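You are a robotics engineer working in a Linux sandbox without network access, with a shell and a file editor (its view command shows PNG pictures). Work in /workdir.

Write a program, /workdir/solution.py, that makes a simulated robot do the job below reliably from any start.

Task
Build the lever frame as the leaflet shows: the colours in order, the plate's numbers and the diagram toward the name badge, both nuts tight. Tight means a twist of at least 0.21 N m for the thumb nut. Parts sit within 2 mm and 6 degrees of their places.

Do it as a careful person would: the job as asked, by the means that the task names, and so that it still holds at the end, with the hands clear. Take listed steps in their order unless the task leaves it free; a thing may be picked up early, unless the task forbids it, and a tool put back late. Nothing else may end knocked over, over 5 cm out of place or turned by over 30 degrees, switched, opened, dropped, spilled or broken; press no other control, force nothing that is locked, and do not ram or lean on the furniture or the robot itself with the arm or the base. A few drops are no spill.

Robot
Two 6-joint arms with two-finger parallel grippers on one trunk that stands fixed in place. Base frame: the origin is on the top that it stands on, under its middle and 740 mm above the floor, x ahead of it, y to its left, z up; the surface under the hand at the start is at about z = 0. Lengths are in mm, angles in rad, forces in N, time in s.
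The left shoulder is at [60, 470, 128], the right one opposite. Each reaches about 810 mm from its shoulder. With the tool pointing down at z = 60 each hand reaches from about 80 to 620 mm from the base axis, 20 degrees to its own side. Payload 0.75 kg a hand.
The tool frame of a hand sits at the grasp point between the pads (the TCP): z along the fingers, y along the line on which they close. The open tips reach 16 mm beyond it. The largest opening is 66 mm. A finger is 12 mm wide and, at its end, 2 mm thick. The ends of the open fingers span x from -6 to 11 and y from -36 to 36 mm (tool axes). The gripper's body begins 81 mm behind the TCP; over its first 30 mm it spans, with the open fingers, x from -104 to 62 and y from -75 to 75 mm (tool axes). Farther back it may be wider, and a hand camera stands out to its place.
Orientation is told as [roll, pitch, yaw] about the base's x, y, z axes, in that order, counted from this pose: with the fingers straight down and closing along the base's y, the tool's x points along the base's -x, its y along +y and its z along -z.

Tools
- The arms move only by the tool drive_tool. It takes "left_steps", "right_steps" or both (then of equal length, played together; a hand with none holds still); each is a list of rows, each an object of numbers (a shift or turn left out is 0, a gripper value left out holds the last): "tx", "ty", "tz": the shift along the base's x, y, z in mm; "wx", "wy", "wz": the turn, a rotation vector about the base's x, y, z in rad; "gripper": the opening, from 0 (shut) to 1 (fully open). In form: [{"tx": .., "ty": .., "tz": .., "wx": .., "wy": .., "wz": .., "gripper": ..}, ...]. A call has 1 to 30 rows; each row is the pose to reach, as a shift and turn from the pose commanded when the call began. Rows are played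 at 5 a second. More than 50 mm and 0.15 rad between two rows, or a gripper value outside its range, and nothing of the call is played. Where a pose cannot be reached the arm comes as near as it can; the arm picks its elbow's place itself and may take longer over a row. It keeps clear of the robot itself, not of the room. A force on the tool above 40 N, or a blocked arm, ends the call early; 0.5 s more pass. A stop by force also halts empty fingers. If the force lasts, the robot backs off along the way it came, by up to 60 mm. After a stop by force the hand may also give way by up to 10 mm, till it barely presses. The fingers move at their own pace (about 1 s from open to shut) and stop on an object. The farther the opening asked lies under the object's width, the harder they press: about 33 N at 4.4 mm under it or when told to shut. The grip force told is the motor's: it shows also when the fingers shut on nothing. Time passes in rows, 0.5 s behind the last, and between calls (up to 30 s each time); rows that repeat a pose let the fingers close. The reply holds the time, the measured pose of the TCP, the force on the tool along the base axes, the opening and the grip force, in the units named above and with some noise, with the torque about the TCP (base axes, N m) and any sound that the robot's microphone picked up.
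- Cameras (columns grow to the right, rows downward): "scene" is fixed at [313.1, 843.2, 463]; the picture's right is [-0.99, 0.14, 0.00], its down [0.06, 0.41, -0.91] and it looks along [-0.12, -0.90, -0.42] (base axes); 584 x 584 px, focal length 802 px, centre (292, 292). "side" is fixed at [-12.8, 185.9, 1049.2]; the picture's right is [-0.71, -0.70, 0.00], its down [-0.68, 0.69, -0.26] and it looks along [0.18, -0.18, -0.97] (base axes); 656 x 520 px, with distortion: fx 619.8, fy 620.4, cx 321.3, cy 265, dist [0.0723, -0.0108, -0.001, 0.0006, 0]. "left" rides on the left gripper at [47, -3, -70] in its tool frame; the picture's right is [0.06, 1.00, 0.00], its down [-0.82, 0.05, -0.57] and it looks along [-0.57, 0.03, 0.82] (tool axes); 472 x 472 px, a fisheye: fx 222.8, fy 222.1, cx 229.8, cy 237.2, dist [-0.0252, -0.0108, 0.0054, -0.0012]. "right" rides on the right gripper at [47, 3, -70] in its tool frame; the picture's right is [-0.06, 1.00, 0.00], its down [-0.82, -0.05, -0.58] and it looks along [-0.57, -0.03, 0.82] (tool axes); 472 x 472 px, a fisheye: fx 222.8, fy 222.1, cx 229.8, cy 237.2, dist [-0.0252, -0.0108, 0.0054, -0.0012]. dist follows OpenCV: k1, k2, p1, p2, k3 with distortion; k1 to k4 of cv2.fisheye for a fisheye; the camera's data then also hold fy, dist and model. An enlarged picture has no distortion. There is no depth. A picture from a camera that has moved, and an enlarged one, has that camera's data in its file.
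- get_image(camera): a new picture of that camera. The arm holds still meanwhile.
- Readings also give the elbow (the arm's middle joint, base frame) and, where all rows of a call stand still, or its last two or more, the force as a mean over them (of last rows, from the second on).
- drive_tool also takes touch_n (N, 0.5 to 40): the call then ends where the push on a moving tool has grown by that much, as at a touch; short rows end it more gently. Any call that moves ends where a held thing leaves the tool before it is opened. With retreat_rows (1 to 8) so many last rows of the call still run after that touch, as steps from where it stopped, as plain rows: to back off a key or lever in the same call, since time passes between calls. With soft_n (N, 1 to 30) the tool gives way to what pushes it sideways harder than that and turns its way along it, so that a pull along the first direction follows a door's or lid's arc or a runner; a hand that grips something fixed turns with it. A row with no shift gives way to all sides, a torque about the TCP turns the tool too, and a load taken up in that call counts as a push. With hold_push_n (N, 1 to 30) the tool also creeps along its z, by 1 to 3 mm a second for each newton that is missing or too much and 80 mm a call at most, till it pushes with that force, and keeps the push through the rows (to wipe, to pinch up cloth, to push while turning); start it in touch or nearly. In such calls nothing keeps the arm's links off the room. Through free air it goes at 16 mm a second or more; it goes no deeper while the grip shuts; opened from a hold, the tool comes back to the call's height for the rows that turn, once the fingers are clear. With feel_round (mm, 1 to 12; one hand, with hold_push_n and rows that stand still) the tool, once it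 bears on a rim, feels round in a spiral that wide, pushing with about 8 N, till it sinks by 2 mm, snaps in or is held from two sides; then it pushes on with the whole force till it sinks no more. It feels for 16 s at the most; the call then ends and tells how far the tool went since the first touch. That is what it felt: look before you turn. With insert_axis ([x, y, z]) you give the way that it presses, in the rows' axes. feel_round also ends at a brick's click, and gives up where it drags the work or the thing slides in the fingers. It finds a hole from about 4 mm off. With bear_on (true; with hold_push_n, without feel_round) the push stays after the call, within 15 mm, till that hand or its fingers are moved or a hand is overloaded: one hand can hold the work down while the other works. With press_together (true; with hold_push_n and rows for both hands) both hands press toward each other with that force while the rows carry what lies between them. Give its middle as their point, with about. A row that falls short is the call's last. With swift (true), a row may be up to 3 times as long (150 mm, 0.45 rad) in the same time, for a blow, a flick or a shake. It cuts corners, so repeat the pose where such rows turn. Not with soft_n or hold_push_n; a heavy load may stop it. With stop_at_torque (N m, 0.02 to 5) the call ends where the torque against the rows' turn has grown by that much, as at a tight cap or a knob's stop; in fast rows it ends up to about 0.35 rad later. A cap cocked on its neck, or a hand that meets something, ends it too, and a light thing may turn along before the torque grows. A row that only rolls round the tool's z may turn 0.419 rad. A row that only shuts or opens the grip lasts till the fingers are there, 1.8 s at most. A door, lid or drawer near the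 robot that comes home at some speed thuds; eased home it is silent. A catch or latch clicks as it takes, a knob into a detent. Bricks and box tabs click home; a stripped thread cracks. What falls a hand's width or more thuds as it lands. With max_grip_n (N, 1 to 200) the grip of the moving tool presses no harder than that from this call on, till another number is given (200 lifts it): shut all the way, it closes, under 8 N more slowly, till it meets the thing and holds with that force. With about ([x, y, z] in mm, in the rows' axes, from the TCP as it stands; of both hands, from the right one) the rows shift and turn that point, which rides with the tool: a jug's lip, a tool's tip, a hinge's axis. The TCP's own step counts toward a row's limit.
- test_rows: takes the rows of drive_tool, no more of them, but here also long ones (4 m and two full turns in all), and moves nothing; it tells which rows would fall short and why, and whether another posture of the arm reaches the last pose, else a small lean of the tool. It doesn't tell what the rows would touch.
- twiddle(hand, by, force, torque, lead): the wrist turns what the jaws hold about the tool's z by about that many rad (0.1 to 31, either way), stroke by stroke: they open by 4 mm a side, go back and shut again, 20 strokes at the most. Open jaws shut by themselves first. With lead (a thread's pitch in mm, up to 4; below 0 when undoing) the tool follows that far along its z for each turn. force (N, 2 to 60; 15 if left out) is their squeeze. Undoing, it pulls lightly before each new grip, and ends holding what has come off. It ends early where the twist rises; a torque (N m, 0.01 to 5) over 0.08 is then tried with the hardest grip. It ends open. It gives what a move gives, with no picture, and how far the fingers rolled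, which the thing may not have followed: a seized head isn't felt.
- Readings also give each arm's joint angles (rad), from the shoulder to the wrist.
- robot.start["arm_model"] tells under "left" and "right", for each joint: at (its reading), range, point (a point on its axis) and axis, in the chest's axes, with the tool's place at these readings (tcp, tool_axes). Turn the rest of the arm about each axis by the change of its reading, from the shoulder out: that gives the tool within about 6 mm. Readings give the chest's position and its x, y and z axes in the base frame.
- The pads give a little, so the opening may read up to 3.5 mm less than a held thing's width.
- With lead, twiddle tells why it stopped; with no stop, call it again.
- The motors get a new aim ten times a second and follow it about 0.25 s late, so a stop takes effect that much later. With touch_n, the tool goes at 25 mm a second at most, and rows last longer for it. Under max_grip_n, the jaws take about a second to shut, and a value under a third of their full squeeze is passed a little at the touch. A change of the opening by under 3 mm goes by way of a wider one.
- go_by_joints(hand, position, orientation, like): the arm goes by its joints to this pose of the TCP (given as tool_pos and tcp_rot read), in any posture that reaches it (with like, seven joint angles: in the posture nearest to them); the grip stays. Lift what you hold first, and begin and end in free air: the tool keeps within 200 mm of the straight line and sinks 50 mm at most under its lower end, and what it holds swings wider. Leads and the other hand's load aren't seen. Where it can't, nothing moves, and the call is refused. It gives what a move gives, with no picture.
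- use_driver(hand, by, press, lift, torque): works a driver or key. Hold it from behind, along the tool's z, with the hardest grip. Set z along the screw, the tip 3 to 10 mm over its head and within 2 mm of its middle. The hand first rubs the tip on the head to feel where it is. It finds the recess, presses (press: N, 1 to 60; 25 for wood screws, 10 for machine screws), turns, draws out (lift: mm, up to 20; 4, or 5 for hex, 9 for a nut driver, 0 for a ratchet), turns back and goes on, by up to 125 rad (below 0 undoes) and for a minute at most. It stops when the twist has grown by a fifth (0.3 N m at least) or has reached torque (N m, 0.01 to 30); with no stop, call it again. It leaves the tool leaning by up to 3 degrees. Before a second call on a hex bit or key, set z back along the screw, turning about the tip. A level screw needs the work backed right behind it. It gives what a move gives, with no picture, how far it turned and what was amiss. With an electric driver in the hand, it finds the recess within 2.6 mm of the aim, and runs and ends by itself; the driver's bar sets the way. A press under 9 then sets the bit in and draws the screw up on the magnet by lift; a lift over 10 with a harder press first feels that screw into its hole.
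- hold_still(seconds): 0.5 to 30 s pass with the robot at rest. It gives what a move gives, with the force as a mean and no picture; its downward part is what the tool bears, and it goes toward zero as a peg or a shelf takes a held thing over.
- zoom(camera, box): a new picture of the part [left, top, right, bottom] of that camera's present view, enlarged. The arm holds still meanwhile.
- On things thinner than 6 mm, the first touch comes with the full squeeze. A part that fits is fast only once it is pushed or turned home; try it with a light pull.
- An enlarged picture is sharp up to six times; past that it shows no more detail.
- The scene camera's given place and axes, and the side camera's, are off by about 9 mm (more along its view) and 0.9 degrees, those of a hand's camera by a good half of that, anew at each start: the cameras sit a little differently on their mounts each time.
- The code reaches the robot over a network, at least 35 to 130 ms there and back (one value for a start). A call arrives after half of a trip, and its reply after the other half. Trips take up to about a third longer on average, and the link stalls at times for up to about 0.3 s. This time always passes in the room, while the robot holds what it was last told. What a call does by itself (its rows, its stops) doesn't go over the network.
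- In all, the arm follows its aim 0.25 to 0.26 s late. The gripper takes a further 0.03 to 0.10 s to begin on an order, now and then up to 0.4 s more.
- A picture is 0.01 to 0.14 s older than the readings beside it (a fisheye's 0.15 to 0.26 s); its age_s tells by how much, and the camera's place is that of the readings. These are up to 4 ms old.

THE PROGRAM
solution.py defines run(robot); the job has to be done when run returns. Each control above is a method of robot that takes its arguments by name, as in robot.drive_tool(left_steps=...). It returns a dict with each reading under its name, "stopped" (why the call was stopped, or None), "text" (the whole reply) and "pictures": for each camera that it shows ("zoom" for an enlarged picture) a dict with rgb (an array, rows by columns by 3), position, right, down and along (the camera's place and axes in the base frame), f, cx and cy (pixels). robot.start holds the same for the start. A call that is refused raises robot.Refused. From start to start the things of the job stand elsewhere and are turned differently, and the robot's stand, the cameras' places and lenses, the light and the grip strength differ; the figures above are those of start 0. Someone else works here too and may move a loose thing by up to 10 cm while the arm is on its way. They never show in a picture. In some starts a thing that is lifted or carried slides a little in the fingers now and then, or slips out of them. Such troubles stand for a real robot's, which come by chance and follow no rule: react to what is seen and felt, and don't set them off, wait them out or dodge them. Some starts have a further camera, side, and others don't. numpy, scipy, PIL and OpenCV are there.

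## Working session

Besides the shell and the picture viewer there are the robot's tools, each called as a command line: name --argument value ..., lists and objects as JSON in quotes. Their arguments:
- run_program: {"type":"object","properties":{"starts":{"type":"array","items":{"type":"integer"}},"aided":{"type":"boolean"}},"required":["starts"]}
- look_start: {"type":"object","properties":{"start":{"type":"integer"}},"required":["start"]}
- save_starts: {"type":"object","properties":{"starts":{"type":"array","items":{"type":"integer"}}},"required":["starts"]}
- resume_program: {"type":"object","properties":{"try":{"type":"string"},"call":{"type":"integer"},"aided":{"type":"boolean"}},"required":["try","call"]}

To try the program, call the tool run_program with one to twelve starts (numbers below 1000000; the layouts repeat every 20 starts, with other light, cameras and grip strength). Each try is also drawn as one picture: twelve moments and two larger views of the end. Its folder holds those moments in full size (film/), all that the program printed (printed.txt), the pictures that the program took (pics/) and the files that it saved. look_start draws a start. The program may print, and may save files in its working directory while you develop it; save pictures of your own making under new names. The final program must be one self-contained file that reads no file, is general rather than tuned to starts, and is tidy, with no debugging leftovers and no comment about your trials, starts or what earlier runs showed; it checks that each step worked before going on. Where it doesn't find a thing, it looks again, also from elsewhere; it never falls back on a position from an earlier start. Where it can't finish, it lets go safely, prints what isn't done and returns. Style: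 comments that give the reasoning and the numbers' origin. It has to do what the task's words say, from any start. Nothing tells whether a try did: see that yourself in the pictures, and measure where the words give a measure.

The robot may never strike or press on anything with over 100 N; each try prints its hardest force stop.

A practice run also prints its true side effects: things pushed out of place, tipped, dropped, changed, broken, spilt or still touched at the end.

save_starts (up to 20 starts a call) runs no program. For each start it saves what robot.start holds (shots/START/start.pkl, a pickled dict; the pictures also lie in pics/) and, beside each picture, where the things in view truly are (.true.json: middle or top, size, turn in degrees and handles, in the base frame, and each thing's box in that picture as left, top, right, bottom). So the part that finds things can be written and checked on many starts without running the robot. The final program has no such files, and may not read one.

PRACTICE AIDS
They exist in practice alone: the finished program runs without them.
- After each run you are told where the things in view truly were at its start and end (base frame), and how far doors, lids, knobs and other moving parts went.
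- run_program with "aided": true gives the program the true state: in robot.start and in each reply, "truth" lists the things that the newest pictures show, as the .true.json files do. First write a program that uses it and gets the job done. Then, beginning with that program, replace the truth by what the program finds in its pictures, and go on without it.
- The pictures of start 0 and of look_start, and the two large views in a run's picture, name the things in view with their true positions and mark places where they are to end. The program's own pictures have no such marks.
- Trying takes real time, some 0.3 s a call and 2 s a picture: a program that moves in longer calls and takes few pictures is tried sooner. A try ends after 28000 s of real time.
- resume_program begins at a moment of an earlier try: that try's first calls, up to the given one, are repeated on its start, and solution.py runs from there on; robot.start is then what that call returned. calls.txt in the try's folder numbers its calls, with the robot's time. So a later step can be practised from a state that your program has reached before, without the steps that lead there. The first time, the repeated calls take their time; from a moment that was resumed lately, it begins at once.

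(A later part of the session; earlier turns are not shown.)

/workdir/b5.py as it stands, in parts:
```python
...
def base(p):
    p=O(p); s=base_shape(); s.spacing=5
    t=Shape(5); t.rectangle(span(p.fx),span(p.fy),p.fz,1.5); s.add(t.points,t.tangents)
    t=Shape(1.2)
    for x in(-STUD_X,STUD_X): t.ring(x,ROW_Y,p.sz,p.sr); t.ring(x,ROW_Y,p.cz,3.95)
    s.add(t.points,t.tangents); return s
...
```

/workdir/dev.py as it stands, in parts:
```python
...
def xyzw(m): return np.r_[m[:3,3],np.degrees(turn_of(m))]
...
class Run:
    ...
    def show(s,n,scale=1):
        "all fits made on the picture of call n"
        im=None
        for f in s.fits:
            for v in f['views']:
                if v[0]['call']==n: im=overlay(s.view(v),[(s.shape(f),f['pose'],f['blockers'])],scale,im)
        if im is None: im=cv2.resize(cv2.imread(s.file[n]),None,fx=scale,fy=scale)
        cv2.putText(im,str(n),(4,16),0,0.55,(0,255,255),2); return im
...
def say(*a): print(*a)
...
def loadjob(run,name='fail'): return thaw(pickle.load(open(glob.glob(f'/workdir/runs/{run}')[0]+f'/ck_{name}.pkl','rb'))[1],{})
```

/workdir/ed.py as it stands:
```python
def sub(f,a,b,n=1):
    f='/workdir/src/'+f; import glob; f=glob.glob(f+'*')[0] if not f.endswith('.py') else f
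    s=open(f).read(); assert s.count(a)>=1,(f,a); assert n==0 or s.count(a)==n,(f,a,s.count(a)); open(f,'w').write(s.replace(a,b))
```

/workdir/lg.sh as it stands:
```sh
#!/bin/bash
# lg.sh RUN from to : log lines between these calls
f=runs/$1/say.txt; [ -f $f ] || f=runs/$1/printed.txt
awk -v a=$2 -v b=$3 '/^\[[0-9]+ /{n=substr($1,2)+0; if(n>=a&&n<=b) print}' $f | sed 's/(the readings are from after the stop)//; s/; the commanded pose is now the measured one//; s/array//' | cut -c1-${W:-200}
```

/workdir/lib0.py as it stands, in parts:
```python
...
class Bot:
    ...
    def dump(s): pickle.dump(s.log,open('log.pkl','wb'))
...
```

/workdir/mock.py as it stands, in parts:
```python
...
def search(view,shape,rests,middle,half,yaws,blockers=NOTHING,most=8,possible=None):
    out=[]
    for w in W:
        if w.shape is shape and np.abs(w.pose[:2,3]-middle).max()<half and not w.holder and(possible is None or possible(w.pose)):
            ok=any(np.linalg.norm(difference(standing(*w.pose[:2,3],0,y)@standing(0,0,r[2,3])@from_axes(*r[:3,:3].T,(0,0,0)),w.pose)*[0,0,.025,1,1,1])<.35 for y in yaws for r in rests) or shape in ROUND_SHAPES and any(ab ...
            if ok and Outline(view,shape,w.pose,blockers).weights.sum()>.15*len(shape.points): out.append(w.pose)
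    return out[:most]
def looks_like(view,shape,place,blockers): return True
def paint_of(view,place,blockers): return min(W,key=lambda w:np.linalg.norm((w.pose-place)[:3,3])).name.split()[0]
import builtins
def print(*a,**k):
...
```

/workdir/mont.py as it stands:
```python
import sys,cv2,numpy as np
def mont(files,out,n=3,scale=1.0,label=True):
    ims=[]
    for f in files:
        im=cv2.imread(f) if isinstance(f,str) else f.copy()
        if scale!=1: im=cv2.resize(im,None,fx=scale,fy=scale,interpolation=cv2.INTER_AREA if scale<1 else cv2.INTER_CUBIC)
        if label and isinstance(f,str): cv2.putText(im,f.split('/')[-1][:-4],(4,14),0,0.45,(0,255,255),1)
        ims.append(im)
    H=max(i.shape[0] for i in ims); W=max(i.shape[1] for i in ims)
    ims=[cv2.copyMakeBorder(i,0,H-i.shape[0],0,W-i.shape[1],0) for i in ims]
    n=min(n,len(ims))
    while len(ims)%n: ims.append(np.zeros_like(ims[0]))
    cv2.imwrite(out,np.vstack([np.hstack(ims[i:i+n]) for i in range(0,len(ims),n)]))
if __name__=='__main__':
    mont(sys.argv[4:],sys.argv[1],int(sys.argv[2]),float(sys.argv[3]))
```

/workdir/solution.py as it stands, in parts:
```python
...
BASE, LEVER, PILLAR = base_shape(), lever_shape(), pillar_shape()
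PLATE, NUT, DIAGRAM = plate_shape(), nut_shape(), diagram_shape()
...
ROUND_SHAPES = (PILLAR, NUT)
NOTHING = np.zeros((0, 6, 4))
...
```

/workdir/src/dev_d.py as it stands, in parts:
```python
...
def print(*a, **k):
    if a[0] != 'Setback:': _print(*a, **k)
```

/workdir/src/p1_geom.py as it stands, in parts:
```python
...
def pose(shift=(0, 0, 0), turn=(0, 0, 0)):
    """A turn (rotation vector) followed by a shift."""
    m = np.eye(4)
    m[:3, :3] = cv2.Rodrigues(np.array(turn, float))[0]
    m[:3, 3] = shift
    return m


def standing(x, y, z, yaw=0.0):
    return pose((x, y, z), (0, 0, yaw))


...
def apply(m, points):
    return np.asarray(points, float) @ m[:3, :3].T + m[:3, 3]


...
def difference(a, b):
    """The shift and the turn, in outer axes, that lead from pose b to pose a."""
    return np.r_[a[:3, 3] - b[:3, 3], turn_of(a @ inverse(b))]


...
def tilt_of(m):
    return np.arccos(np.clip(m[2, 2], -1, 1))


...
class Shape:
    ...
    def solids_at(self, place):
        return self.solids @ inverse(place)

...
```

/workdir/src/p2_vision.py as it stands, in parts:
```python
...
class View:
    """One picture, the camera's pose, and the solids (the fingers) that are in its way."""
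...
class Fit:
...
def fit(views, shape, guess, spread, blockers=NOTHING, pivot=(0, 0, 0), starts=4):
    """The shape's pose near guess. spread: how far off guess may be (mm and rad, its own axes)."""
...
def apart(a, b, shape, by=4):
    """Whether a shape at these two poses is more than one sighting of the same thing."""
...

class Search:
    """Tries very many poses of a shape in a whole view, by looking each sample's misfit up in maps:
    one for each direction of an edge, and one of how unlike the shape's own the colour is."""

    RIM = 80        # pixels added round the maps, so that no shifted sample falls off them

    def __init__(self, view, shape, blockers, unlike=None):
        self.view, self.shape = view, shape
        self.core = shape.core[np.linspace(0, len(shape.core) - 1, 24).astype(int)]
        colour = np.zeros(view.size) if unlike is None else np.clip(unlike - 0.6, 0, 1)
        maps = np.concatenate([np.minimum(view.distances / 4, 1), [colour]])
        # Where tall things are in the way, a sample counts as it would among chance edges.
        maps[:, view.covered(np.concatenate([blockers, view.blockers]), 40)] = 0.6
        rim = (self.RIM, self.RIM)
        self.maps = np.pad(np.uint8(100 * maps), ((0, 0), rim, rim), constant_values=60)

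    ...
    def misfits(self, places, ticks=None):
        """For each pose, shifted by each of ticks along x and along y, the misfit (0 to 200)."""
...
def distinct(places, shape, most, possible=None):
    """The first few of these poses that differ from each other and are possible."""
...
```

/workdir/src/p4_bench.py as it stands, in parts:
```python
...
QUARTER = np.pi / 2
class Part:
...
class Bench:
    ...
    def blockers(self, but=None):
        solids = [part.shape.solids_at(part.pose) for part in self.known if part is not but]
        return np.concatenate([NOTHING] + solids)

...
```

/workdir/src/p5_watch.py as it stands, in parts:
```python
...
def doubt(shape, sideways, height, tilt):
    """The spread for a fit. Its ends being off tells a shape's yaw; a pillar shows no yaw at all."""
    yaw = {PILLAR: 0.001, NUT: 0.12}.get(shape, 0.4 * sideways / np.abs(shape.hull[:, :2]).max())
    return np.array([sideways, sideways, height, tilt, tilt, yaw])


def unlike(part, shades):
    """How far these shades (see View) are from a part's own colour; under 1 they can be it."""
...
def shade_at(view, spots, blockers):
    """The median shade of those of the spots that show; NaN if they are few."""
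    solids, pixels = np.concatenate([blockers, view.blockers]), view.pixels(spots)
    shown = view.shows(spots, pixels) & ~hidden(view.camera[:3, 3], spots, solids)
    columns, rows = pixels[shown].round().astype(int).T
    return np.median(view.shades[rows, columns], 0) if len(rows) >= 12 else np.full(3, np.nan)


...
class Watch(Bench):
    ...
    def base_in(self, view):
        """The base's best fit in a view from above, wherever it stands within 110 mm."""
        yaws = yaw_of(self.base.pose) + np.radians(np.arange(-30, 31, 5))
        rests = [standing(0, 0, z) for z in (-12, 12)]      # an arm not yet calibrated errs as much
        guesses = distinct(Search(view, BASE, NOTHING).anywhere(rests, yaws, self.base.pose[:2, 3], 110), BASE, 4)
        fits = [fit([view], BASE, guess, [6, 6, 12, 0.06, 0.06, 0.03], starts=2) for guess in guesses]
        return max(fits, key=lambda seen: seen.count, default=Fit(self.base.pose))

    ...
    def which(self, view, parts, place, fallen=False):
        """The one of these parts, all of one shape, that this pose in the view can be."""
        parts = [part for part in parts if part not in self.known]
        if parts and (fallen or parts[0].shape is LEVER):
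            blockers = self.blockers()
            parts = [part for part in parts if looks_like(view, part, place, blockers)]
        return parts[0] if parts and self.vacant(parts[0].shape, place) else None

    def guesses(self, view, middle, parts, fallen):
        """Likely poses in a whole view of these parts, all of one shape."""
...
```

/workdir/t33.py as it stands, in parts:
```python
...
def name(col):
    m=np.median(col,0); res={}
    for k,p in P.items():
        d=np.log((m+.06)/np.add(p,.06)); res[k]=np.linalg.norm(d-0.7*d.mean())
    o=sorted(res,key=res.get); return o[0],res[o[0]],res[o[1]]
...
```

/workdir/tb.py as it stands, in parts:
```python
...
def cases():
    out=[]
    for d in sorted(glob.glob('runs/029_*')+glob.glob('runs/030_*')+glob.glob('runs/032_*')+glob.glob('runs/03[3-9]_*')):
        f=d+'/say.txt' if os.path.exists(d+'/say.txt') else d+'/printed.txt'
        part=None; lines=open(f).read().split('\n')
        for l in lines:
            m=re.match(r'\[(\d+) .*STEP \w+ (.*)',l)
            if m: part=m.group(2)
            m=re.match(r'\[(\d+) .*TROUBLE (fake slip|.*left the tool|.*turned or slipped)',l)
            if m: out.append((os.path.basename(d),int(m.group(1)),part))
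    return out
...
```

```bash
cd /workdir && python3 - <<'E'
s=open('mock.py').read()
s=s.replace('''def looks_like(view,shape,place,blockers): return True
def paint_of(view,place,blockers): return min(W,key=lambda w:np.linalg.norm((w.pose-place)[:3,3])).name.split()[0]
''','''class Search:
    def __init__(s,view,shape,blockers,unlike=None): s.view,s.shape,s.blockers=view,shape,blockers
    def anywhere(s,rests,yaws,middle,half): return search(s.view,s.shape,rests,middle,half,yaws,s.blockers)
    def any_way(s,place): return 0,place
View.shades=np.zeros((1,1,3))
def looks_like(view,part,place,blockers):
    return part.shape is not LEVER or min(W,key=lambda w:np.linalg.norm((w.pose-place)[:3,3])).name.split()[0]==part.name.split()[0]
''')
s=s.replace("*[0,0,.025,1,1,1])<.35 for y in yaws for r in rests) or shape in ROUND_SHAPES and any(abs(tilt_of(r)-tilt_of(w.pose))<.2 and abs(r[2,3]-w.pose[2,3])<12 for r in rests)","*[0,0,.015,1,1,1])<.35 for y in yaws for r in rests) or shape in ROUND_SHAPES and any(abs(tilt_of(r)-tilt_of(w.pose))<.2 and abs(r[2,3]-w.pose[2,3])<16 for r in rests)")
open('mock.py','w').write(s)
E
sleep 200; cat /tmp/tb0.txt /tmp/tb1.txt | cut -c1-150 | grep -v "^29" | sort
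```

```text
30 31 127 blue lever [95.0, 32.0, 9.0] 90 HID rank None of 10  2s
30 31 140 blue lever [95.0, 32.0, 9.0] 90 vis rank 0 of 10 tilt 98 dz -1 yaw -23/-14.0 2s
30 34 217 pillar [151.0, 191.0, 8.0] 90 vis rank 0 of 10 tilt 110 dz 8 yaw 24/92.0 3s
30 34 221 pillar [151.0, 191.0, 8.0] 90 vis rank 0 of 10 tilt 95 dz 8 yaw -95/92.0 4s
30 34 228 pillar [151.0, 191.0, 8.0] 90 vis rank 0 of 7 tilt 90 dz 24 yaw 96/92.0 3s
30 40 179 white lever [226.0, 256.0, 17.0] 87 vis rank 0 of 10 tilt 84 dz -4 yaw -118/-68.0 9s
30 40 319 plate [283.0, -285.0, 21.0] 0 vis rank 0 of 10 tilt 174 dz -3 yaw -90/-90.0 5s
30 40 408 nut [208.0, -390.0, 13.0] 0 HID rank None of 6  2s
30 44 671 diagram [375.0, -291.0, 66.0] 5 vis rank 0 of 10 tilt 7 dz 7 yaw 90/-90.0 7s
30 44 671 diagram [375.0, -291.0, 66.0] 5 vis rank 0 of 10 tilt 7 dz 7 yaw 90/-90.0 8s
30 46 238 pillar [143.0, -52.0, 17.0] 0 vis rank 0 of 7 tilt 3 dz -1 yaw 165/-140.0 3s
30 46 238 pillar [143.0, -52.0, 17.0] 0 vis rank 0 of 7 tilt 3 dz -1 yaw 165/-140.0 3s
30 49 277 plate [275.0, 43.0, 105.0] 56 vis rank None of 10  9s
30 49 294 plate [275.0, 43.0, 105.0] 56 vis rank None of 2  8s
30 49 327 plate [275.0, 43.0, 105.0] 56 vis rank None of 2  7s
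32 0 195 white lever [173.0, 67.0, 61.0] 0 vis rank 0 of 10 tilt 8 dz 2 yaw -85/-84.0 9s
32 0 272 pillar [239.0, 152.0, 35.0] 0 vis rank 3 of 4 tilt 6 dz 52 yaw -74/130.0 4s
32 0 278 pillar [239.0, 152.0, 35.0] 0 vis rank 0 of 10 tilt 14 dz 1 yaw -29/130.0 4s
32 0 285 pillar [239.0, 152.0, 35.0] 0 vis rank None of 10  3s
32 0 495 nut [175.0, -159.0, 13.0] 0 vis rank 0 of 4 tilt 3 dz 2 yaw 34/59.0 2s
32 0 581 nut [271.0, -78.0, 67.0] 30 vis rank 2 of 3 tilt 9 dz 6 yaw -50/155.0 2s
32 0 596 nut [271.0, -78.0, 67.0] 30 vis rank None of 4  3s
32 0 611 nut [271.0, -78.0, 67.0] 30 vis rank None of 2  3s
32 1 181 black lever [234.0, -78.0, 9.0] 90 vis rank None of 10  6s
32 1 183 black lever [234.0, -78.0, 9.0] 90 vis rank 0 of 10 tilt 86 dz -3 yaw -140/110.0 6s
32 1 323 pillar [259.0, 160.0, 35.0] 0 vis rank 2 of 3 tilt 7 dz 54 yaw -82/-178.0 4s
32 1 427 plate [286.0, -286.0, 21.0] 0 vis rank 0 of 10 tilt 179 dz -1 yaw -90/-90.0 6s
32 1 96 red lever [100.0, 154.0, 22.0] 90 vis rank 0 of 10 tilt 108 dz 5 yaw -74/-78.0 3s
32 10 160 brown lever [316.0, 412.0, 15.0] 101 HID rank 0 of 10 tilt 102 dz 18 yaw 90/64.0 5s
32 10 164 brown lever [316.0, 412.0, 15.0] 101 HID rank 0 of 10 tilt 105 dz 19 yaw 58/64.0 5s
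32 10 166 brown lever [316.0, 412.0, 15.0] 101 HID rank None of 10  6s
32 11 127 blue lever [252.0, 219.0, 61.0] 0 vis rank 7 of 10 tilt 67 dz -24 yaw 131/-89.0 3s
32 11 129 blue lever [252.0, 219.0, 61.0] 0 HID rank 9 of 10 tilt 59 dz -25 yaw 121/-89.0 3s
32 11 251 white lever [365.0, -40.0, 57.0] 85 vis rank 1 of 10 tilt 81 dz -4 yaw -89/-90.0 9s
32 2 142 black lever [351.0, 38.0, 35.0] 118 vis rank 0 of 10 tilt 125 dz -8 yaw -83/-84.0 6s
32 2 144 black lever [351.0, 38.0, 35.0] 118 vis rank 0 of 10 tilt 121 dz -9 yaw 99/-84.0 6s
32 2 146 black lever [351.0, 38.0, 35.0] 118 vis rank 1 of 10 tilt 124 dz -11 yaw 96/-84.0 6s
32 3 116 blue lever [351.0, 54.0, 39.0] 112 vis rank None of 1  3s
32 3 118 blue lever [351.0, 54.0, 39.0] 112 vis rank 1 of 4 tilt 112 dz -5 yaw -90/-90.0 4s
32 3 120 blue lever [351.0, 54.0, 39.0] 112 vis rank 0 of 6 tilt 113 dz -5 yaw -90/-90.0 3s
32 4 134 blue lever [318.0, 269.0, 67.0] 0 vis rank 7 of 10 tilt 5 dz -0 yaw -69/-74.0 3s
32 4 203 brown lever [291.0, 378.0, 70.0] 16 vis rank 0 of 10 tilt 135 dz -40 yaw -80/-75.0 4s
32 4 205 brown lever [291.0, 378.0, 70.0] 16 vis rank 5 of 10 tilt 17 dz -11 yaw 95/-75.0 5s
32 4 207 brown lever [291.0, 378.0, 70.0] 16 vis rank 0 of 10 tilt 61 dz -26 yaw -32/-75.0 5s
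32 5 338 pillar [196.0, 26.0, 8.0] 90 vis rank 0 of 7 tilt 98 dz 21 yaw -120/-137.0 3s
32 5 567 nut [163.0, 145.0, 7.0] 0 vis rank 0 of 7 tilt 8 dz 2 yaw 117/104.0 3s
32 5 75 yellow lever [375.0, 142.0, 27.0] 90 vis rank 0 of 10 tilt 88 dz -4 yaw 21/146.0 3s
32 5 77 yellow lever [375.0, 142.0, 27.0] 90 vis rank 0 of 10 tilt 80 dz -8 yaw 33/146.0 3s
32 5 79 yellow lever [375.0, 142.0, 27.0] 90 vis rank 0 of 10 tilt 90 dz 0 yaw 27/146.0 3s
32 6 226 pillar [144.0, 0.0, 8.0] 90 vis rank 0 of 9 tilt 80 dz 4 yaw -143/142.0 4s
32 6 330 pillar [217.0, -175.0, 23.0] 0 vis rank 0 of 10 tilt 10 dz -2 yaw 15/-48.0 3s
32 6 641 plate [159.0, 43.0, 3.0] 180 vis rank None of 10  8s
32 8 193 red lever [368.0, 72.0, 47.0] 101 vis rank 0 of 10 tilt 102 dz -7 yaw -100/-100.0 3s
32 8 195 red lever [368.0, 72.0, 47.0] 101 vis rank 0 of 10 tilt 109 dz -6 yaw 80/-100.0 3s
32 8 197 red lever [368.0, 72.0, 47.0] 101 vis rank 0 of 10 tilt 104 dz -10 yaw 91/-100.0 3s
32 8 73 yellow lever [348.0, 70.0, 35.0] 95 vis rank None of 0  2s
32 8 75 yellow lever [348.0, 70.0, 35.0] 95 vis rank 0 of 10 tilt 93 dz 5 yaw -167/171.0 3s
32 8 77 yellow lever [348.0, 70.0, 35.0] 95 vis rank 0 of 7 tilt 87 dz 4 yaw -83/171.0 3s
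32 9 94 red lever [347.0, 56.0, 34.0] 111 vis rank 1 of 10 tilt 111 dz -7 yaw 73/-106.0 3s
32 9 97 red lever [347.0, 56.0, 34.0] 111 vis rank 3 of 10 tilt 109 dz -5 yaw -107/-106.0 2s
32 9 99 red lever [347.0, 56.0, 34.0] 111 vis rank None of 10  3s
```

```bash
cd /workdir && cat > tc.py <<'E'
"""offline: base_in and upright find on saved whole views"""
from dev import *
import re
def centre(shape,p):
    h=shape.hull; return apply(p,(h.min(0)+h.max(0))/2)
runs=sorted(glob.glob('runs/029_*')+glob.glob('runs/030_*')+glob.glob('runs/032_*'))[int(sys.argv[1])::2]
for d in runs:
    run=os.path.basename(d); r=Run(run); lines=open(d+'/say.txt' if os.path.exists(d+'/say.txt') else d+'/printed.txt').read().split('\n')
    ns=next((int(re.match(r'\[(\d+)',l).group(1)) for l in lines if ' survey ' in l),None)
    n1=next((int(re.match(r'\[(\d+)',l).group(1)) for l in lines if ' STEP ' in l),None)
    cks=glob.glob(d+'/ck_*.pkl')
    if not cks or not ns or not n1: continue
    job=loadjob(run,os.path.basename(cks[0])[3:-4]); job.parts=job.levers+job.pillars+job.nuts+[job.plate,job.diagram]
    true_base=job.base.pose
    job.base.pose=standing(280,45,0,-QUARTER); sup=[]; t0=time.time()
    for l in [l for l in r.looks if l['n']<=ns][2:]:
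        view=r.view(l['view']); s=job.base_in(view); old=max((f for f in r.fits if f['shape']=='BASE' and f['views'][0][0]['call']==l['n']),key=lambda f:f['count'])
        sup.append('%.2f'%s.support+('' if np.linalg.norm(difference(s.pose,old['pose'])[:3])<2 else '!(%.2f)'%old['support']))
    print(run,'base',' '.join(sup),'%.0fs'%(time.time()-t0),flush=True)
    job.base.pose=true_base; job.known=[job.base]
    for p in job.parts: p.carrier=None; p.fell=False
    tr={}
    for k,ts in r.truth:
        if k<=n1:
            for t in ts: tr[t['name']]=t
    for l in [l for l in r.looks if ns<l['n']<=n1 and l['view'][0].get('model')=='fisheye']:
        view=r.view(l['view']); mid=l['tool'][:2,3]-[25,0]; out=[]; t0=time.time()
        for shape in ([LEVER] if mid[1]>0 else [DIAGRAM,PLATE,PILLAR,NUT]):
            parts=[p for p in job.parts if p.shape is shape and p not in job.known]
            if not parts: continue
            g=job.guesses(view,mid,parts,False)
            fits=sorted([fit([view],shape,q,doubt(shape,3,3,0.005),job.blockers(),shape.middle,starts=2) for q in g],key=lambda f:-f.score)
            tried=[]
            for f in fits:
                if f.support>0.45 and len(tried)<len(parts)+2 and all(apart(f.pose,o,shape) for o in tried) and job.which(view,parts,f.pose): tried.append(f.pose)
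            word=parts[0].name.split()[-1]; ts=[t for t in tr.values() if word in t['name'] and 'board' not in t['name'] and (word!='lever' or 'signal' in t['name'])]
            ok=0
            for t in ts:
                for q in tried:
                    if np.linalg.norm(centre(shape,q)[:2]-t['centre'][:2])<6:
                        p=job.which(view,parts,q)
                        if p and (shape is not LEVER or p.name.split()[0] in t['name']): p.pose=q; job.known.append(p); ok+=1; break
            out.append(f'{word} {ok}/{len(parts)} ({len(tried)})')
        print('   ',l['n'],', '.join(out),'%.0fs'%(time.time()-t0),flush=True)
E
for i in 0 1; do (OMP_NUM_THREADS=1 timeout 1500 python3 tc.py $i > /tmp/tc$i.txt 2>&1 &); done; sleep 120; cat /tmp/tc0.txt /tmp/tc1.txt | cut -c1-150 | head -60
```

```text
029_start32 base 0.95 0.95 0.96 0.96 0.94 0.92 0.94 0.96 4s
    28 lever 0/6 (8) 1s
    38 diagram 1/1 (3), plate 0/1 (3), pillar 0/2 (4), nut 0/2 (4) 2s
029_start34 base 0.94 0.94 0.96 0.93 0.94 0.92 0.93 0.92 4s
    28 lever 6/6 (8) 1s
    38 diagram 1/1 (3), plate 1/1 (3), pillar 1/2 (4), nut 1/2 (4) 2s
029_start36 base 0.94 0.95 0.97 0.96 0.97 0.95 0.96 0.97 4s
    28 lever 6/6 (8) 1s
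    38 diagram 1/1 (3), plate 1/1 (3), pillar 1/2 (4), nut 1/2 (4) 2s
029_start38 base 0.95 0.95 0.96 0.96 0.97 0.95 0.96 0.98 4s
    28 lever 6/6 (8) 1s
    38 diagram 1/1 (3), plate 1/1 (3), pillar 1/2 (4), nut 1/2 (4) 2s
029_start40 base 0.93 0.92 0.95 0.91 0.96 0.97 0.96 0.94 4s
    28 lever 6/6 (8) 1s
    38 diagram 1/1 (3), plate 1/1 (3), pillar 1/2 (4), nut 1/2 (4) 3s
029_start42 base 0.95 0.93 0.95 0.94 0.94 0.94 0.96 0.93 4s
    28 lever 6/6 (8) 1s
    38 diagram 1/1 (3), plate 1/1 (3), pillar 1/2 (4), nut 1/2 (4) 3s
030_start31 base 0.96 0.94 0.93 0.94 0.96 0.94 0.96 0.95 5s
    28 lever 5/6 (8) 1s
    38 lever 0/1 (0) 1s
    40 lever 1/1 (3) 1s
    45 diagram 1/1 (3), plate 1/1 (3), pillar 1/2 (4), nut 1/2 (4) 2s
030_start34 base 0.94 0.94 0.95 0.94 0.95 0.92 0.94 0.93 5s
    28 lever 6/6 (8) 1s
    38 diagram 1/1 (3), plate 1/1 (3), pillar 1/2 (4), nut 1/2 (4) 3s
030_start39 base 0.97 0.95 0.97 0.97 0.96 0.95 0.96 0.97 4s
    28 lever 1/6 (8) 1s
    38 diagram 0/1 (3), plate 0/1 (3), pillar 1/2 (4), nut 0/2 (4) 2s
030_start44 base 0.94 0.93 0.97 0.94 0.96 0.97 0.96 0.96 3s
    28 lever 6/6 (8) 1s
    38 diagram 1/1 (3), plate 1/1 (3), pillar 1/2 (4), nut 1/2 (4) 2s
030_start46 base 0.94 0.94 0.96 0.93 0.96 0.95 0.96 0.92 3s
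    28 lever 0/6 (8) 1s
    38 diagram 1/1 (3), plate 1/1 (3), pillar 1/2 (4), nut 1/2 (4) 2s
030_start48 base 0.94 0.92 0.94 0.93 0.96 0.95 0.95 0.97 4s
    28 lever 6/6 (8) 1s
    38 diagram 1/1 (3), plate 1/1 (3), pillar 1/2 (4), nut 1/2 (4) 2s
032_start0 base 0.93 0.92 0.96 0.94 0.95 0.96 0.96 0.94 4s
    28 lever 6/6 (8) 1s
    38 diagram 1/1 (3), plate 1/1 (3), pillar 1/2 (4), nut 1/2 (4) 2s
032_start10 base 0.96 0.94 0.95 0.93 0.97 0.95 0.97 0.97 4s
    28 lever 6/6 (8) 1s
    38 diagram 0/1 (3), plate 0/1 (3), pillar 0/2 (4), nut 0/2 (4) 3s
032_start2 base 0.95 0.94 0.96 0.93 0.93 0.94 0.94 0.92 4s
    28 lever 6/6 (8) 1s
    38 diagram 1/1 (3), plate 1/1 (3), pillar 1/2 (4), nut 1/2 (4) 2s
032_start4 base 0.93 0.92 0.95 0.92 0.96 0.96 0.96 0.95 4s
    28 lever 6/6 (8) 1s
    37 diagram 1/1 (3), plate 1/1 (3), pillar 1/2 (4), nut 1/2 (4) 2s
029_start33 base 0.95 0.91 0.96 0.96 0.95 0.93 0.94 0.92 4s
    28 lever 6/6 (8) 1s
    38 diagram 1/1 (3), plate 1/1 (3), pillar 1/2 (4), nut 1/2 (4) 3s
029_start35 base 0.96 0.95 0.98 0.95 0.95 0.91 0.98 0.95 4s
    28 lever 6/6 (8) 1s
    38 diagram 1/1 (3), plate 1/1 (3), pillar 1/2 (4), nut 1/2 (4) 2s
029_start37 base 0.94 0.95 0.96 0.96 0.96 0.95 0.96 0.95 4s
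    28 lever 6/6 (8) 1s
    38 diagram 1/1 (3), plate 1/1 (3), pillar 1/2 (4), nut 1/2 (4) 2s
029_start39 base 0.98 0.95 0.97 0.97 0.96 0.95 0.96 0.75!(0.96) 4s
```

```bash
cd /workdir && python3 - <<'E'
s=open('tc.py').read()
s=s.replace('''    tr={}
    for k,ts in r.truth:
        if k<=n1:
            for t in ts: tr[t['name']]=t
''','''    tr={}
    for l in lines:
        m=re.match(r'\\[(\\d+) \\d+s\\] FOUND ([a-z ]+) \\[(.*)\\]',l)
        if m and int(m.group(1))<=n1: tr[l]=dict(name=m.group(2)+' signal',centre=np.array(m.group(3).split(),float))
''').replace("centre(shape,q)[:2]-t['centre'][:2])<6","q[:2,3]-t['centre'][:2])<5")
s=s.replace("'!(%.2f)'%old['support']","'!(%.2f n%d)'%(old['support'],l['n'])")
open('tc.py','w').write(s)
E
pkill -f tc.py; for i in 0 1; do (OMP_NUM_THREADS=1 timeout 1500 python3 tc.py $i > /tmp/tc$i.txt 2>&1 &); done; sleep 170; cat /tmp/tc0.txt /tmp/tc1.txt | cut -c1-150 | grep -v "lever 6/6" | grep -v "diagram 1/1 (3), plate 1/1 (3), pillar 2/2 (4), nut 2/2" | awk '/base/{b=$0; if ($0 ~ /!/) print; next} {print b; print}'; cat /tmp/tc0.txt /tmp/tc1.txt | grep -c base
```

```text
030_start31 base 0.96 0.94 0.93 0.94 0.96 0.94 0.96 0.95 4s
    28 lever 5/6 (8) 1s
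030_start31 base 0.96 0.94 0.93 0.94 0.96 0.94 0.96 0.95 4s
    38 lever 0/1 (0) 1s
030_start31 base 0.96 0.94 0.93 0.94 0.96 0.94 0.96 0.95 4s
    40 lever 1/1 (3) 1s
029_start39 base 0.98 0.95 0.97 0.97 0.96 0.95 0.96 0.75!(0.96 n25) 4s
030_start47 base 0.94 0.94 0.94 0.93 0.91 0.93 0.94 0.92 3s
    28 lever 5/6 (8) 1s
032_start11 base 0.96 0.95 0.93 0.94 0.93 0.92 0.94 0.90 4s
    38 diagram 1/1 (3), plate 1/1 (3), pillar 2/2 (2), nut 2/2 (3) 2s
36
```

```bash
cd /workdir && head -30 runs/030_start47/say.txt | cut -c1-130 | grep -v spot; head -30 runs/030_start31/say.txt | cut -c1-130| grep -v spot; cat > ta.py <<'E'
from dev import *
r=Run('029_start39'); l=[l for l in r.looks if l['n']==25][0]; view=r.view(l['view'])
old=max((f for f in r.fits if f['shape']=='BASE' and f['views'][0][0]['call']==25),key=lambda f:f['count'])
print(xyzw(old['pose']))
yaws=-QUARTER+np.radians(np.arange(-30,31,5))
S=Search(view,BASE,NOTHING)
g=distinct(S.anywhere([standing(0,0,z) for z in(-12,12)],yaws,np.array([280,45]),110),BASE,8)
for q in g:
    f=fit([view],BASE,q,[6,6,12,.06,.06,.03],starts=2); print(xyzw(q),S.misfits(q[None]),'->',xyzw(f.pose),round(f.support,2))
    m,q=S.any_way(q); f=fit([view],BASE,q,[6,6,12,.06,.06,.03],starts=2); print('     ',xyzw(q),m,'->',xyzw(f.pose),round(f.support,2))
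E
python3 ta.py
```

```text
[26 62s] survey 1.9 [0.99, 0.96, 0.94, 0.94, 0.94, 0.93, 0.91, 0.93, 0.94, 0.92] [286.1 52.1 0. 0. 0. -75.6]
[36 65s] FOUND red lever [236.3 388.1 6. 0. 0. -89.7]
[36 65s] FOUND black lever [236.5 331.4 6. 0. 0. -89.7]
[36 65s] FOUND white lever [236.6 276.1 6. 0. 0. -90. ]
[36 65s] FOUND yellow lever [322.7 332.3 6. 0. 0. -89.9]
[36 65s] FOUND blue lever [322.7 276.4 6. 0. 0. -89.9]
[36 65s] FOUND brown lever [322.5 388.5 6. 0. 0. -89.5]
[41 70s] FOUND diagram [ 378.4 -288.  6.  0.  0. -89.2]
[44 70s] FOUND plate [ 289.2 -289.5 18.  0.  0. -89.2]
[47 70s] FOUND pillar [ 207.5 -175.4 6.  0.  0. -120. ]
[47 70s] FOUND pillar [ 208.3 -225.5 6.  0.  0. -130. ]
[26 61s] survey 1.5 [0.99, 0.98, 0.96, 0.94, 0.93, 0.93, 0.96, 0.94, 0.96, 0.95] [300.2 44.5 0. 0. 0. -89.1]
[36 64s] FOUND red lever [241.4 385.9 6. 0. 0. -90.1]
[36 64s] FOUND white lever [240.3 273.2 6. 0. 0. -90.8]
[36 64s] FOUND brown lever [327.8 385.1 6. 0. 0. -90.2]
[36 64s] FOUND blue lever [326.8 272.7 6. 0. 0. -90.5]
[36 64s] FOUND black lever [240.8 328.9 6. 0. 0. -90.4]
[42 75s] FOUND yellow lever [327.7 327.1 6. 0. 0. -91.5]
[48 81s] FOUND diagram [ 377.6 -286.1 6.  0.  0. -91.1]
[51 81s] FOUND plate [ 287.4 -284.5 18.  0.  0. -91.1]
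[55 81s] FOUND pillar [ 209.4 -167.7 6.  0.  0. -130. ]
[313.4   28.76   1.29   0.64  -5.05 -98.35]
[ 322.5   60.   -12.     0.     0.  -100. ] [45.12] -> [317.92  58.17  -0.17   0.31  -5.41 -98.49] 0.75
      [319.37  58.87  -1.25   2.82  -5.97 -97.62] 29.71875 -> [317.95  58.18  -0.18   0.38  -5.48 -98.46] 0.75
[ 330.  120.  -12.    0.    0. -100.] [46.84] -> [326.88 116.96  -3.49  -0.27  -5.78 -98.64] 0.66
      [326.67 116.07  -4.41  -1.75  -6.01 -98.81] 35.921875 -> [326.82 116.89  -3.42  -0.37  -5.8  -98.64] 0.67
[325.   92.5 -12.    0.    0.  -95. ] [46.61] -> [322.47  88.06  -1.71   0.66  -5.27 -98.32] 0.72
      [321.03  87.57  -1.05  -0.13  -6.31 -98.1 ] 33.765625 -> [322.3   87.68  -1.47   0.29  -5.51 -98.46] 0.72
[ 305.   60.   12.    0.    0. -100.] [48.94] -> [317.77  58.12   0.01   0.19  -5.36 -98.5 ] 0.75
      [314.5   56.67   4.25  -1.96  -5.66 -99.14] 29.09375 -> [317.86  58.08  -0.1    0.19  -5.49 -98.52] 0.75
[310.  90.  12.   0.   0. -95.] [49.06] -> [322.03  87.74  -1.21   0.2   -5.23 -98.37] 0.72
      [318.95  85.17   0.76  -4.72  -6.2  -98.78] 33.484375 -> [322.12  87.58  -1.28   0.09  -5.44 -98.49] 0.72
[310.   0. -12.   0.   0. -95.] [53.2] -> [309.08  -0.46   2.41   1.15  -4.48 -98.08] 0.73
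      [313.94   0.49  -3.65   4.19  -5.44 -96.96] 33.421875 -> [309.05  -0.66   2.53   0.94  -4.83 -98.22] 0.73
[315.   77.5 -12.    0.    0.  -90. ] [49.67] -> [321.88  68.12 -16.57   6.47   3.02 -93.95] 0.48
      [325.81  73.07  -5.83   8.26  -7.25 -96.88] 40.421875 -> [318.09  58.32  -0.31   0.64  -5.48 -98.39] 0.75
[302.5   0.   12.    0.    0.  -95. ] [49.95] -> [308.93  -0.54   2.64   0.97  -4.5  -98.13] 0.73
      [311.23   0.35  -1.41   3.25  -5.28 -97.02] 30.046875 -> [309.    -0.66   2.58   0.9   -4.8  -98.23] 0.73
```

```bash
cd /workdir && python3 - <<'E'
from ed import sub
sub('p5','''        fits = [fit([view], BASE, guess, [6, 6, 12, 0.06, 0.06, 0.03], starts=2) for guess in guesses]
        return max(fits, key=lambda seen: seen.count, default=Fit(self.base.pose))
''','''        for spread in ([6, 6, 12, 0.06, 0.06, 0.03], [2, 2, 3, 0.01, 0.01, 0.005]):
            fits = [fit([view], BASE, guess, spread, starts=2) for guess in guesses or [self.base.pose]]
            best = max(fits, key=lambda seen: seen.count)
            guesses = [best.pose @ pose((x, 0, 0)) for x in range(-60, 61, 30)]     # the sockets look alike
        return best
''')
E
cat > ta.py <<'E'
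from dev import *
run='030_start47'; r=Run(run); job=loadjob(run,'lever'); job.known=[job.base]
for p in job.parts: p.carrier=None
l=[l for l in r.looks if l['n']==28][0]; view=r.view(l['view']); mid=l['tool'][:2,3]-[25,0]
parts=job.levers; shape=LEVER
g=job.guesses(view,mid,parts,False)
for q in g:
    f=fit([view],shape,q,doubt(shape,3,3,0.005),job.blockers(),shape.middle,starts=2); w=job.which(view,parts,f.pose)
    print(xyzw(q),'->',xyzw(f.pose),round(f.support,2),round(f.score),w and w.name)
for x,y in((236.3,388.1),(236.5,331.4),(236.6,276.1),(322.7,332.3),(322.7,276.4),(322.5,388.5)):
    q=standing(x,y,6,-QUARTER); sh=shade_at(view,apply(q,LEVER.core),LEVER.solids_at(q)[2:]); print(x,y,np.exp(sh)-.06,[round(float(unlike(p,sh)),1) for p in parts])
r=Run('029_start39'); l=[l for l in r.looks if l['n']==25][0]; job.base.pose=standing(280,45,0,-QUARTER); print(job.base_in(r.view(l['view'])).support)
E
python3 ta.py
```

```text
[237.05 330.19   6.     0.     0.   -90.  ] -> [236.48 330.29   6.63  -0.01  -0.44 -90.25] 0.76 57 black lever
[237.05 275.19   6.     0.     0.   -90.  ] -> [236.14 275.35   4.54   0.04  -0.05 -89.96] 0.86 81 white lever
[237.05 387.69   6.     0.     0.   -90.  ] -> [236.17 387.72   5.22   0.12  -0.21 -89.4 ] 0.84 81 red lever
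[322.05 275.19   6.     0.     0.   -90.  ] -> [323.16 274.73   3.25  -0.16   0.02 -91.15] 0.81 80 blue lever
[322.05 332.69   6.     0.     0.   -80.  ] -> [321.98 332.1    5.94  -0.01   0.14 -89.69] 0.85 92 None
[ 322.05  330.19    6.      0.      0.   -100.  ] -> [321.98 332.1    6.09   0.     0.15 -90.41] 0.84 92 yellow lever
[322.05 387.69   6.     0.     0.   -90.  ] -> [322.25 388.     5.26  -0.05  -0.04 -90.17] 0.59 20 brown lever
[ 237.05  385.19    6.      0.      0.   -110.  ] -> [ 235.99  384.29    6.53    0.29   -0.3  -100.89] 0.59 21 red lever
[ 237.05  332.69    6.      0.      0.   -110.  ] -> [236.41 330.31   7.2   -0.07  -0.42 -91.66] 0.75 55 black lever
[ 364.55  267.69    6.      0.      0.   -120.  ] -> [ 363.29  269.76    5.01    0.05    0.11 -114.65] 0.39 -29 white lever
[ 314.55  270.19    6.      0.      0.   -120.  ] -> [ 313.56  269.95    4.06   -0.06   -0.25 -124.24] 0.47 -8 blue lever
[ 327.05  282.69    6.      0.      0.   -110.  ] -> [ 326.75  281.69    9.16   -0.07    0.15 -112.01] 0.48 -6 blue lever
[ 247.05  387.69    6.      0.      0.   -100.  ] -> [236.22 387.8    4.96   0.11  -0.26 -89.84] 0.84 81 red lever
[339.55 332.69   6.     0.     0.   -90.  ] -> [330.85 332.14   2.1   -0.13  -0.18 -90.49] 0.67 45 yellow lever
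[ 317.05  382.69    6.      0.      0.   -110.  ] -> [ 317.45  383.19    9.09   -0.03   -0.16 -107.37] 0.42 -17 brown lever
[312.05 335.19   6.     0.     0.   -60.  ] -> [313.27 334.32   4.96   0.26   0.02 -72.13] 0.48 -6 yellow lever
[ 237.05  275.19    6.      0.      0.   -110.  ] -> [236.12 275.4    4.69   0.04  -0.03 -90.58] 0.85 80 white lever
[234.55 390.19   6.     0.     0.   -70.  ] -> [235.14 390.27   4.74   0.16   0.29 -71.09] 0.51 3 red lever
[319.55 280.19   6.     0.     0.   -70.  ] -> [322.18 277.06   5.63   0.38   0.27 -81.72] 0.59 24 blue lever
[ 357.05  250.19    6.      0.      0.   -100.  ] -> [ 356.7   250.42    7.23    0.05    0.12 -103.98] 0.43 -18 white lever
236.3 388.1 [0.81 0.25 0.21] [3.6, 0.1, 5.8, 4.0, 2.3, 4.5]
236.5 331.4 [0.3  0.31 0.32] [4.9, 3.9, 2.1, 0.1, 2.1, 2.4]
236.6 276.1 [0.99 1.   1.03] [4.9, 4.4, 2.6, 2.5, 2.9, 0.1]
322.7 332.3 [1.06 0.87 0.15] [1.0, 4.3, 7.6, 5.8, 4.0, 5.7]
322.7 276.4 [0.35 0.44 0.73] [6.6, 5.6, 0.1, 2.2, 4.0, 2.5]
322.5 388.5 [0.58 0.4  0.27] [2.9, 2.2, 4.1, 2.2, 0.2, 2.8]
0.9643286874381417
```

```bash
cd /workdir && cat > ta.py <<'E'
from dev import *
import re,collections
S=collections.defaultdict(list)
for d in sorted(glob.glob('runs/029_*')+glob.glob('runs/030_*')+glob.glob('runs/032_*')):
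    run=os.path.basename(d); r=Run(run); lines=open(d+'/say.txt' if os.path.exists(d+'/say.txt') else d+'/printed.txt').read().split('\n')
    n1=next((int(re.match(r'\[(\d+)',l).group(1)) for l in lines if ' STEP ' in l),None)
    whole=[l for l in r.looks if l['view'][0].get('model')=='fisheye']
    for l in lines:
        m=re.match(r'\[(\d+) \d+s\] FOUND ([a-z ]+) \[(.*)\]',l)
        if not m: continue
        n=int(m.group(1)); x=np.array(m.group(3).split(),float); q=pose(x[:3],np.radians(x[3:])); name=m.group(2)
        w=[k for k in whole if k['n']<n][-1]; view=r.view(w['view'])
        shape={'lever':LEVER,'pillar':PILLAR,'nut':NUT,'plate':PLATE,'diagram':DIAGRAM}[name.split()[-1]]
        sh=shade_at(view,apply(q,shape.core),LEVER.solids_at(q)[2:] if shape is LEVER else NOTHING)
        S[name].append((sh,n>n1,run,n,np.degrees(tilt_of(q))))
pickle.dump(dict(S),open('/tmp/sh.pkl','wb'))
for name,v in S.items():
    a=np.array([x[0] for x in v if np.isfinite(x[0][0])]); part=Part(name,{'lever':LEVER,'pillar':PILLAR,'nut':NUT,'plate':PLATE,'diagram':DIAGRAM}[name.split()[-1]],np.eye(4))
    u=unlike(part,a); print(name,len(a),'median',np.exp(np.median(a,0))-.06,'unlike pct',np.percentile(u,[50,90,100]))
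    for x in v:
        if unlike(part,x[0])>0.8: print('     ',x[2:],x[1],np.exp(x[0])-.06,round(float(unlike(part,x[0])),2))
E
python3 ta.py 2>&1 | cut -c1-160 | head -70
```

```text
black lever 37 median [0.3  0.3  0.32] unlike pct [0.12 0.21 0.75]
brown lever 38 median [0.58 0.4  0.27] unlike pct [0.24 0.33 0.66]
white lever 40 median [0.95 0.96 0.97] unlike pct [0.18 0.37 0.6 ]
blue lever 40 median [0.35 0.42 0.66] unlike pct [0.43 0.73 1.  ]
      ('030_start31', 187, np.float64(89.46412144599071)) True [0.43 0.59 1.05] 0.84
      ('032_start11', 139, np.float64(0.0)) True [0.22 0.36 0.69] 1.0
      ('032_start4', 145, np.float64(0.0)) True [0.27 0.44 0.78] 0.89
red lever 38 median [0.8  0.25 0.22] unlike pct [0.18 0.31 0.4 ]
yellow lever 41 median [1.03 0.85 0.19] unlike pct [0.41 0.76 0.9 ]
      ('029_start34', 36, np.float64(0.0)) False [1.06 0.87 0.16] 0.85
      ('029_start37', 36, np.float64(0.0)) False [0.98 0.8  0.15] 0.82
      ('030_start47', 36, np.float64(0.0)) False [1.06 0.87 0.16] 0.84
      ('032_start5', 88, np.float64(89.77617353644834)) True [1.22 1.07 0.33] 0.9
diagram 37 median [0.9  0.88 0.82] unlike pct [0.01 0.01 0.01]
plate 43 median [0.41 0.47 0.4 ] unlike pct [0.74 0.83 1.29]
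      ('029_start32', 368, np.float64(5.698208765215144)) True [0.58 0.58 0.55] 1.29
      ('029_start36', 44, np.float64(1.2074182697257333e-06)) False [0.45 0.51 0.43] 0.82
      ('029_start39', 44, np.float64(0.0)) False [0.45 0.5  0.43] 0.84
      ('030_start36', 44, np.float64(1.2074182697257333e-06)) False [0.47 0.51 0.44] 0.89
      ('030_start44', 44, np.float64(0.0)) False [0.44 0.48 0.44] 0.9
      ('032_start10', 44, np.float64(8.537736462515939e-07)) False [0.44 0.48 0.42] 0.88
pillar 85 median [0.9  0.87 0.86] unlike pct [0.34 0.64 0.86]
      ('030_start31', 55, np.float64(1.9090959104164224e-06)) False [0.88 0.81 0.7 ] 0.86
      ('030_start40', 48, np.float64(0.0)) False [0.91 0.86 0.74] 0.83
nut 77 median [0.82 0.66 0.23] unlike pct [0.34 0.41 0.51]
```

```bash
cd /workdir && ./lg.sh 032_start6 600 720 | cut -c1-170 | head -50; cat > ta.py <<'E'
from dev import *
r=Run('032_start6')
ns=[l['n'] for l in r.looks if l['n']>641][:9]; print(ns)
ims=[r.show(n) for n in [44]+ns[:7]]
mont(ims,'v/a.png',4,480) if False else None
import inspect; print(inspect.signature(mont))
E
python3 ta.py; cat mont.py
```

```text
[601 899s]  wide 0.36 0.63
[601 899s] sight pillar 0.63 [ 1.9 -2.7 1.3 -10.1 -7.1 -0. ] 15.5
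[601 899s] PAST 57.5 0 [ 8.  2.4 68. -11.8 3.9 -119.5] 12.1
[603 904s] sight pillar 0.39 [ 0.5 -1.4 -1.4 -2. 0.1 0. ] 15.5
[604 904s]  wide 0.57 0.83
[604 904s] sight pillar 0.83 [ 4.4 -6.3 5.7 -14.2 -8.1 0. ] 15.5
[604 904s] PAST 57.5 1.5 [ 0.5 -0. 64.7 -16.3 8.6 -118.9] 9.6
[606 910s] sight pillar 0.83 [ 0.2 -0.4 0.3 -1.8 -1.5 -0. ] 15.5
[606 910s] PAST 57.5 2.5 [ 1.8 0.4 53.2 -3.1 0.9 -120.1] -3.9
[611 914s]  base 0.79 127 [-3.4 0.2 2.2 0.1 0.3 0.1]
[611 914s] CONFIRM pillar 0.77 [ 0.3 -0.2 1. -0.2 -0.9 -0. ] 1.2
[612 916s] checkpoint pillar
[612 916s] STEP set_plate plate
[614 919s] check plate 0.89 [-0.9 0.2 -1.4 0. -0.2 -0.1]
[621 927s] gap 49.3 [-1.1 -0.5 0. -0.3 -0.3 -0.4]
[627 935s] sight plate 0.86 [ 2. 0.5 -3.8 0.3 -2.5 -0.8] 49.3
[628 935s]  base 0.94 177 [ 3.9 -0.4 -1.7 -0.4 -0.2 -0. ]
[630 938s] DROP plate [209. 38. 161. 1. -1. -94.]
[631 939s] checkpoint trouble630
[631 939s] TROUBLE fake slip ('thought', ([239., 32., 164., 0., -0., -93.]), 'true', [([159.0, 43.0, 3.0], -92.0, 180)], 'base', [([262.0, 30.0, 36.0], -91.0, 0)])
[638 951s] check diagram 0.0 [0. 0. 0. 0. 0. 0.]
[639 951s] check nut 0.84 [ 1.7 -0.7 -1. 0.1 0. -0.8]
[642 953s]  spot plate 1 0.74 204 -> 0.75 0.71 164 [167. 41. -0. -1. 1. -93.]
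[643 953s]  spot plate 1 0.69 192 -> 0.76 0.72 169 [167. 41. -1. 1. 1. 87.]
[644 953s]  spot plate 1 0.53 142 -> 0.49 0.21 108 [187. 58. 61. -0. 8. 88.]
[645 953s]  spot plate 1 0.53 136 -> 0.47 0.27 106 [187. 12. 71. -6. 6. 89.]
[646 953s]  spot plate 1 0.53 138 -> 0.46 0.4 100 [165. -19. 5. -5. -4. -92.]
[654 996s]   examine 0.75 475 [167. 41. 0. -1. -1. 87.] 1
[654 996s]   examine 0.75 476 [167. 41. 0. 1. -1. -93.] 2
[654 996s]   examine 0.75 478 [167. 41. 0. 1. -1. -93.] 2
[654 996s]   examine 0.75 477 [167. 41. 0. -1. -1. 87.] 2
[654 996s] FOUND plate [167. 41.4 0.2 1.2 -1.3 -93.1]
[657 1006s] check plate 0.78 [-1.8 -0.6 -1.1 -0.2 -0.4 0.1]
[661 1012s] gap 49.5 [-1.1 0.4 -1. 0. -0.7 -0. ]
[665 1017s] sight plate 0.8 [ 1.9 0.5 -4.2 -0.1 -3.5 -0.9] 49.5
[666 1017s]  base 0.96 175 [ 0.1 -0.4 -0. 0. -0. 0.1]
[669 1020s] sight plate 0.82 [ 0. 0. -0.2 0. -0.2 -0. ] 49.5
[671 1022s] over [ -0.3 -0.1 141.9 -0. -0. -0.2]
[673 1024s] sight plate 0.79 [ 0. -0. -0.1 0. -0.1 0. ] 49.5
[673 1024s] PAST 139.0 0 [ -3.5 -3.6 132.2 -0. -0.3 -0.1] -6.2
[678 1030s] sight plate 0.72 [-0.1 0. -0.2 -0. -0.2 0. ] 49.5
[678 1030s] SLIDE [ -4. -3.3 121.3 0.2 0. -0.3] 121.4
[683 1035s] sight plate 0.76 [ 0.1 -0. -0. 0. -0.1 0. ] 49.5
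[683 1035s] SLIDE [ -5.2 -3.1 111.2 0.2 0.2 -0.4] 111.7
[688 1040s] sight plate 0.75 [-0. -0. -0.2 0. -0.2 0. ] 49.5
[688 1040s] SLIDE [ -5.3 -3.4 101.3 0.1 0.1 0.1] 101.6
[692 1044s] sight plate 0.71 [-0. -0. -0.1 -0.1 -0.1 0. ] 49.5
[692 1044s] SLIDE [-5.5 -2. 92.2 0.4 0.3 -0.4] 93.0
[697 1048s] sight plate 0.67 [-0. -0. -0.1 0. -0.1 0. ] 49.5
[697 1048s] SLIDE [-4.6 -3.3 88.2 0.3 0.2 -0.1] 88.7
[642, 643, 644, 645, 646, 648, 650, 652, 654]
(files, out, n=3, scale=1.0, label=True)
import sys,cv2,numpy as np
def mont(files,out,n=3,scale=1.0,label=True):
    ims=[]
    for f in files:
        im=cv2.imread(f) if isinstance(f,str) else f.copy()
        if scale!=1: im=cv2.resize(im,None,fx=scale,fy=scale,interpolation=cv2.INTER_AREA if scale<1 else cv2.INTER_CUBIC)
        if label and isinstance(f,str): cv2.putText(im,f.split('/')[-1][:-4],(4,14),0,0.45,(0,255,255),1)
        ims.append(im)
    H=max(i.shape[0] for i in ims); W=max(i.shape[1] for i in ims)
    ims=[cv2.copyMakeBorder(i,0,H-i.shape[0],0,W-i.shape[1],0) for i in ims]
    n=min(n,len(ims))
    while len(ims)%n: ims.append(np.zeros_like(ims[0]))
    cv2.imwrite(out,np.vstack([np.hstack(ims[i:i+n]) for i in range(0,len(ims),n)]))
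if __name__=='__main__':
    mont(sys.argv[4:],sys.argv[1],int(sys.argv[2]),float(sys.argv[3]))
```

```bash
cd /workdir && cat > ta.py <<'E'
from dev import *
r=Run('032_start6')
mont([r.file[n] for n in (44,641,648,650,652,614)],'v/a.png',3,0.9)
E
python3 ta.py
```

```text
(no output)
```

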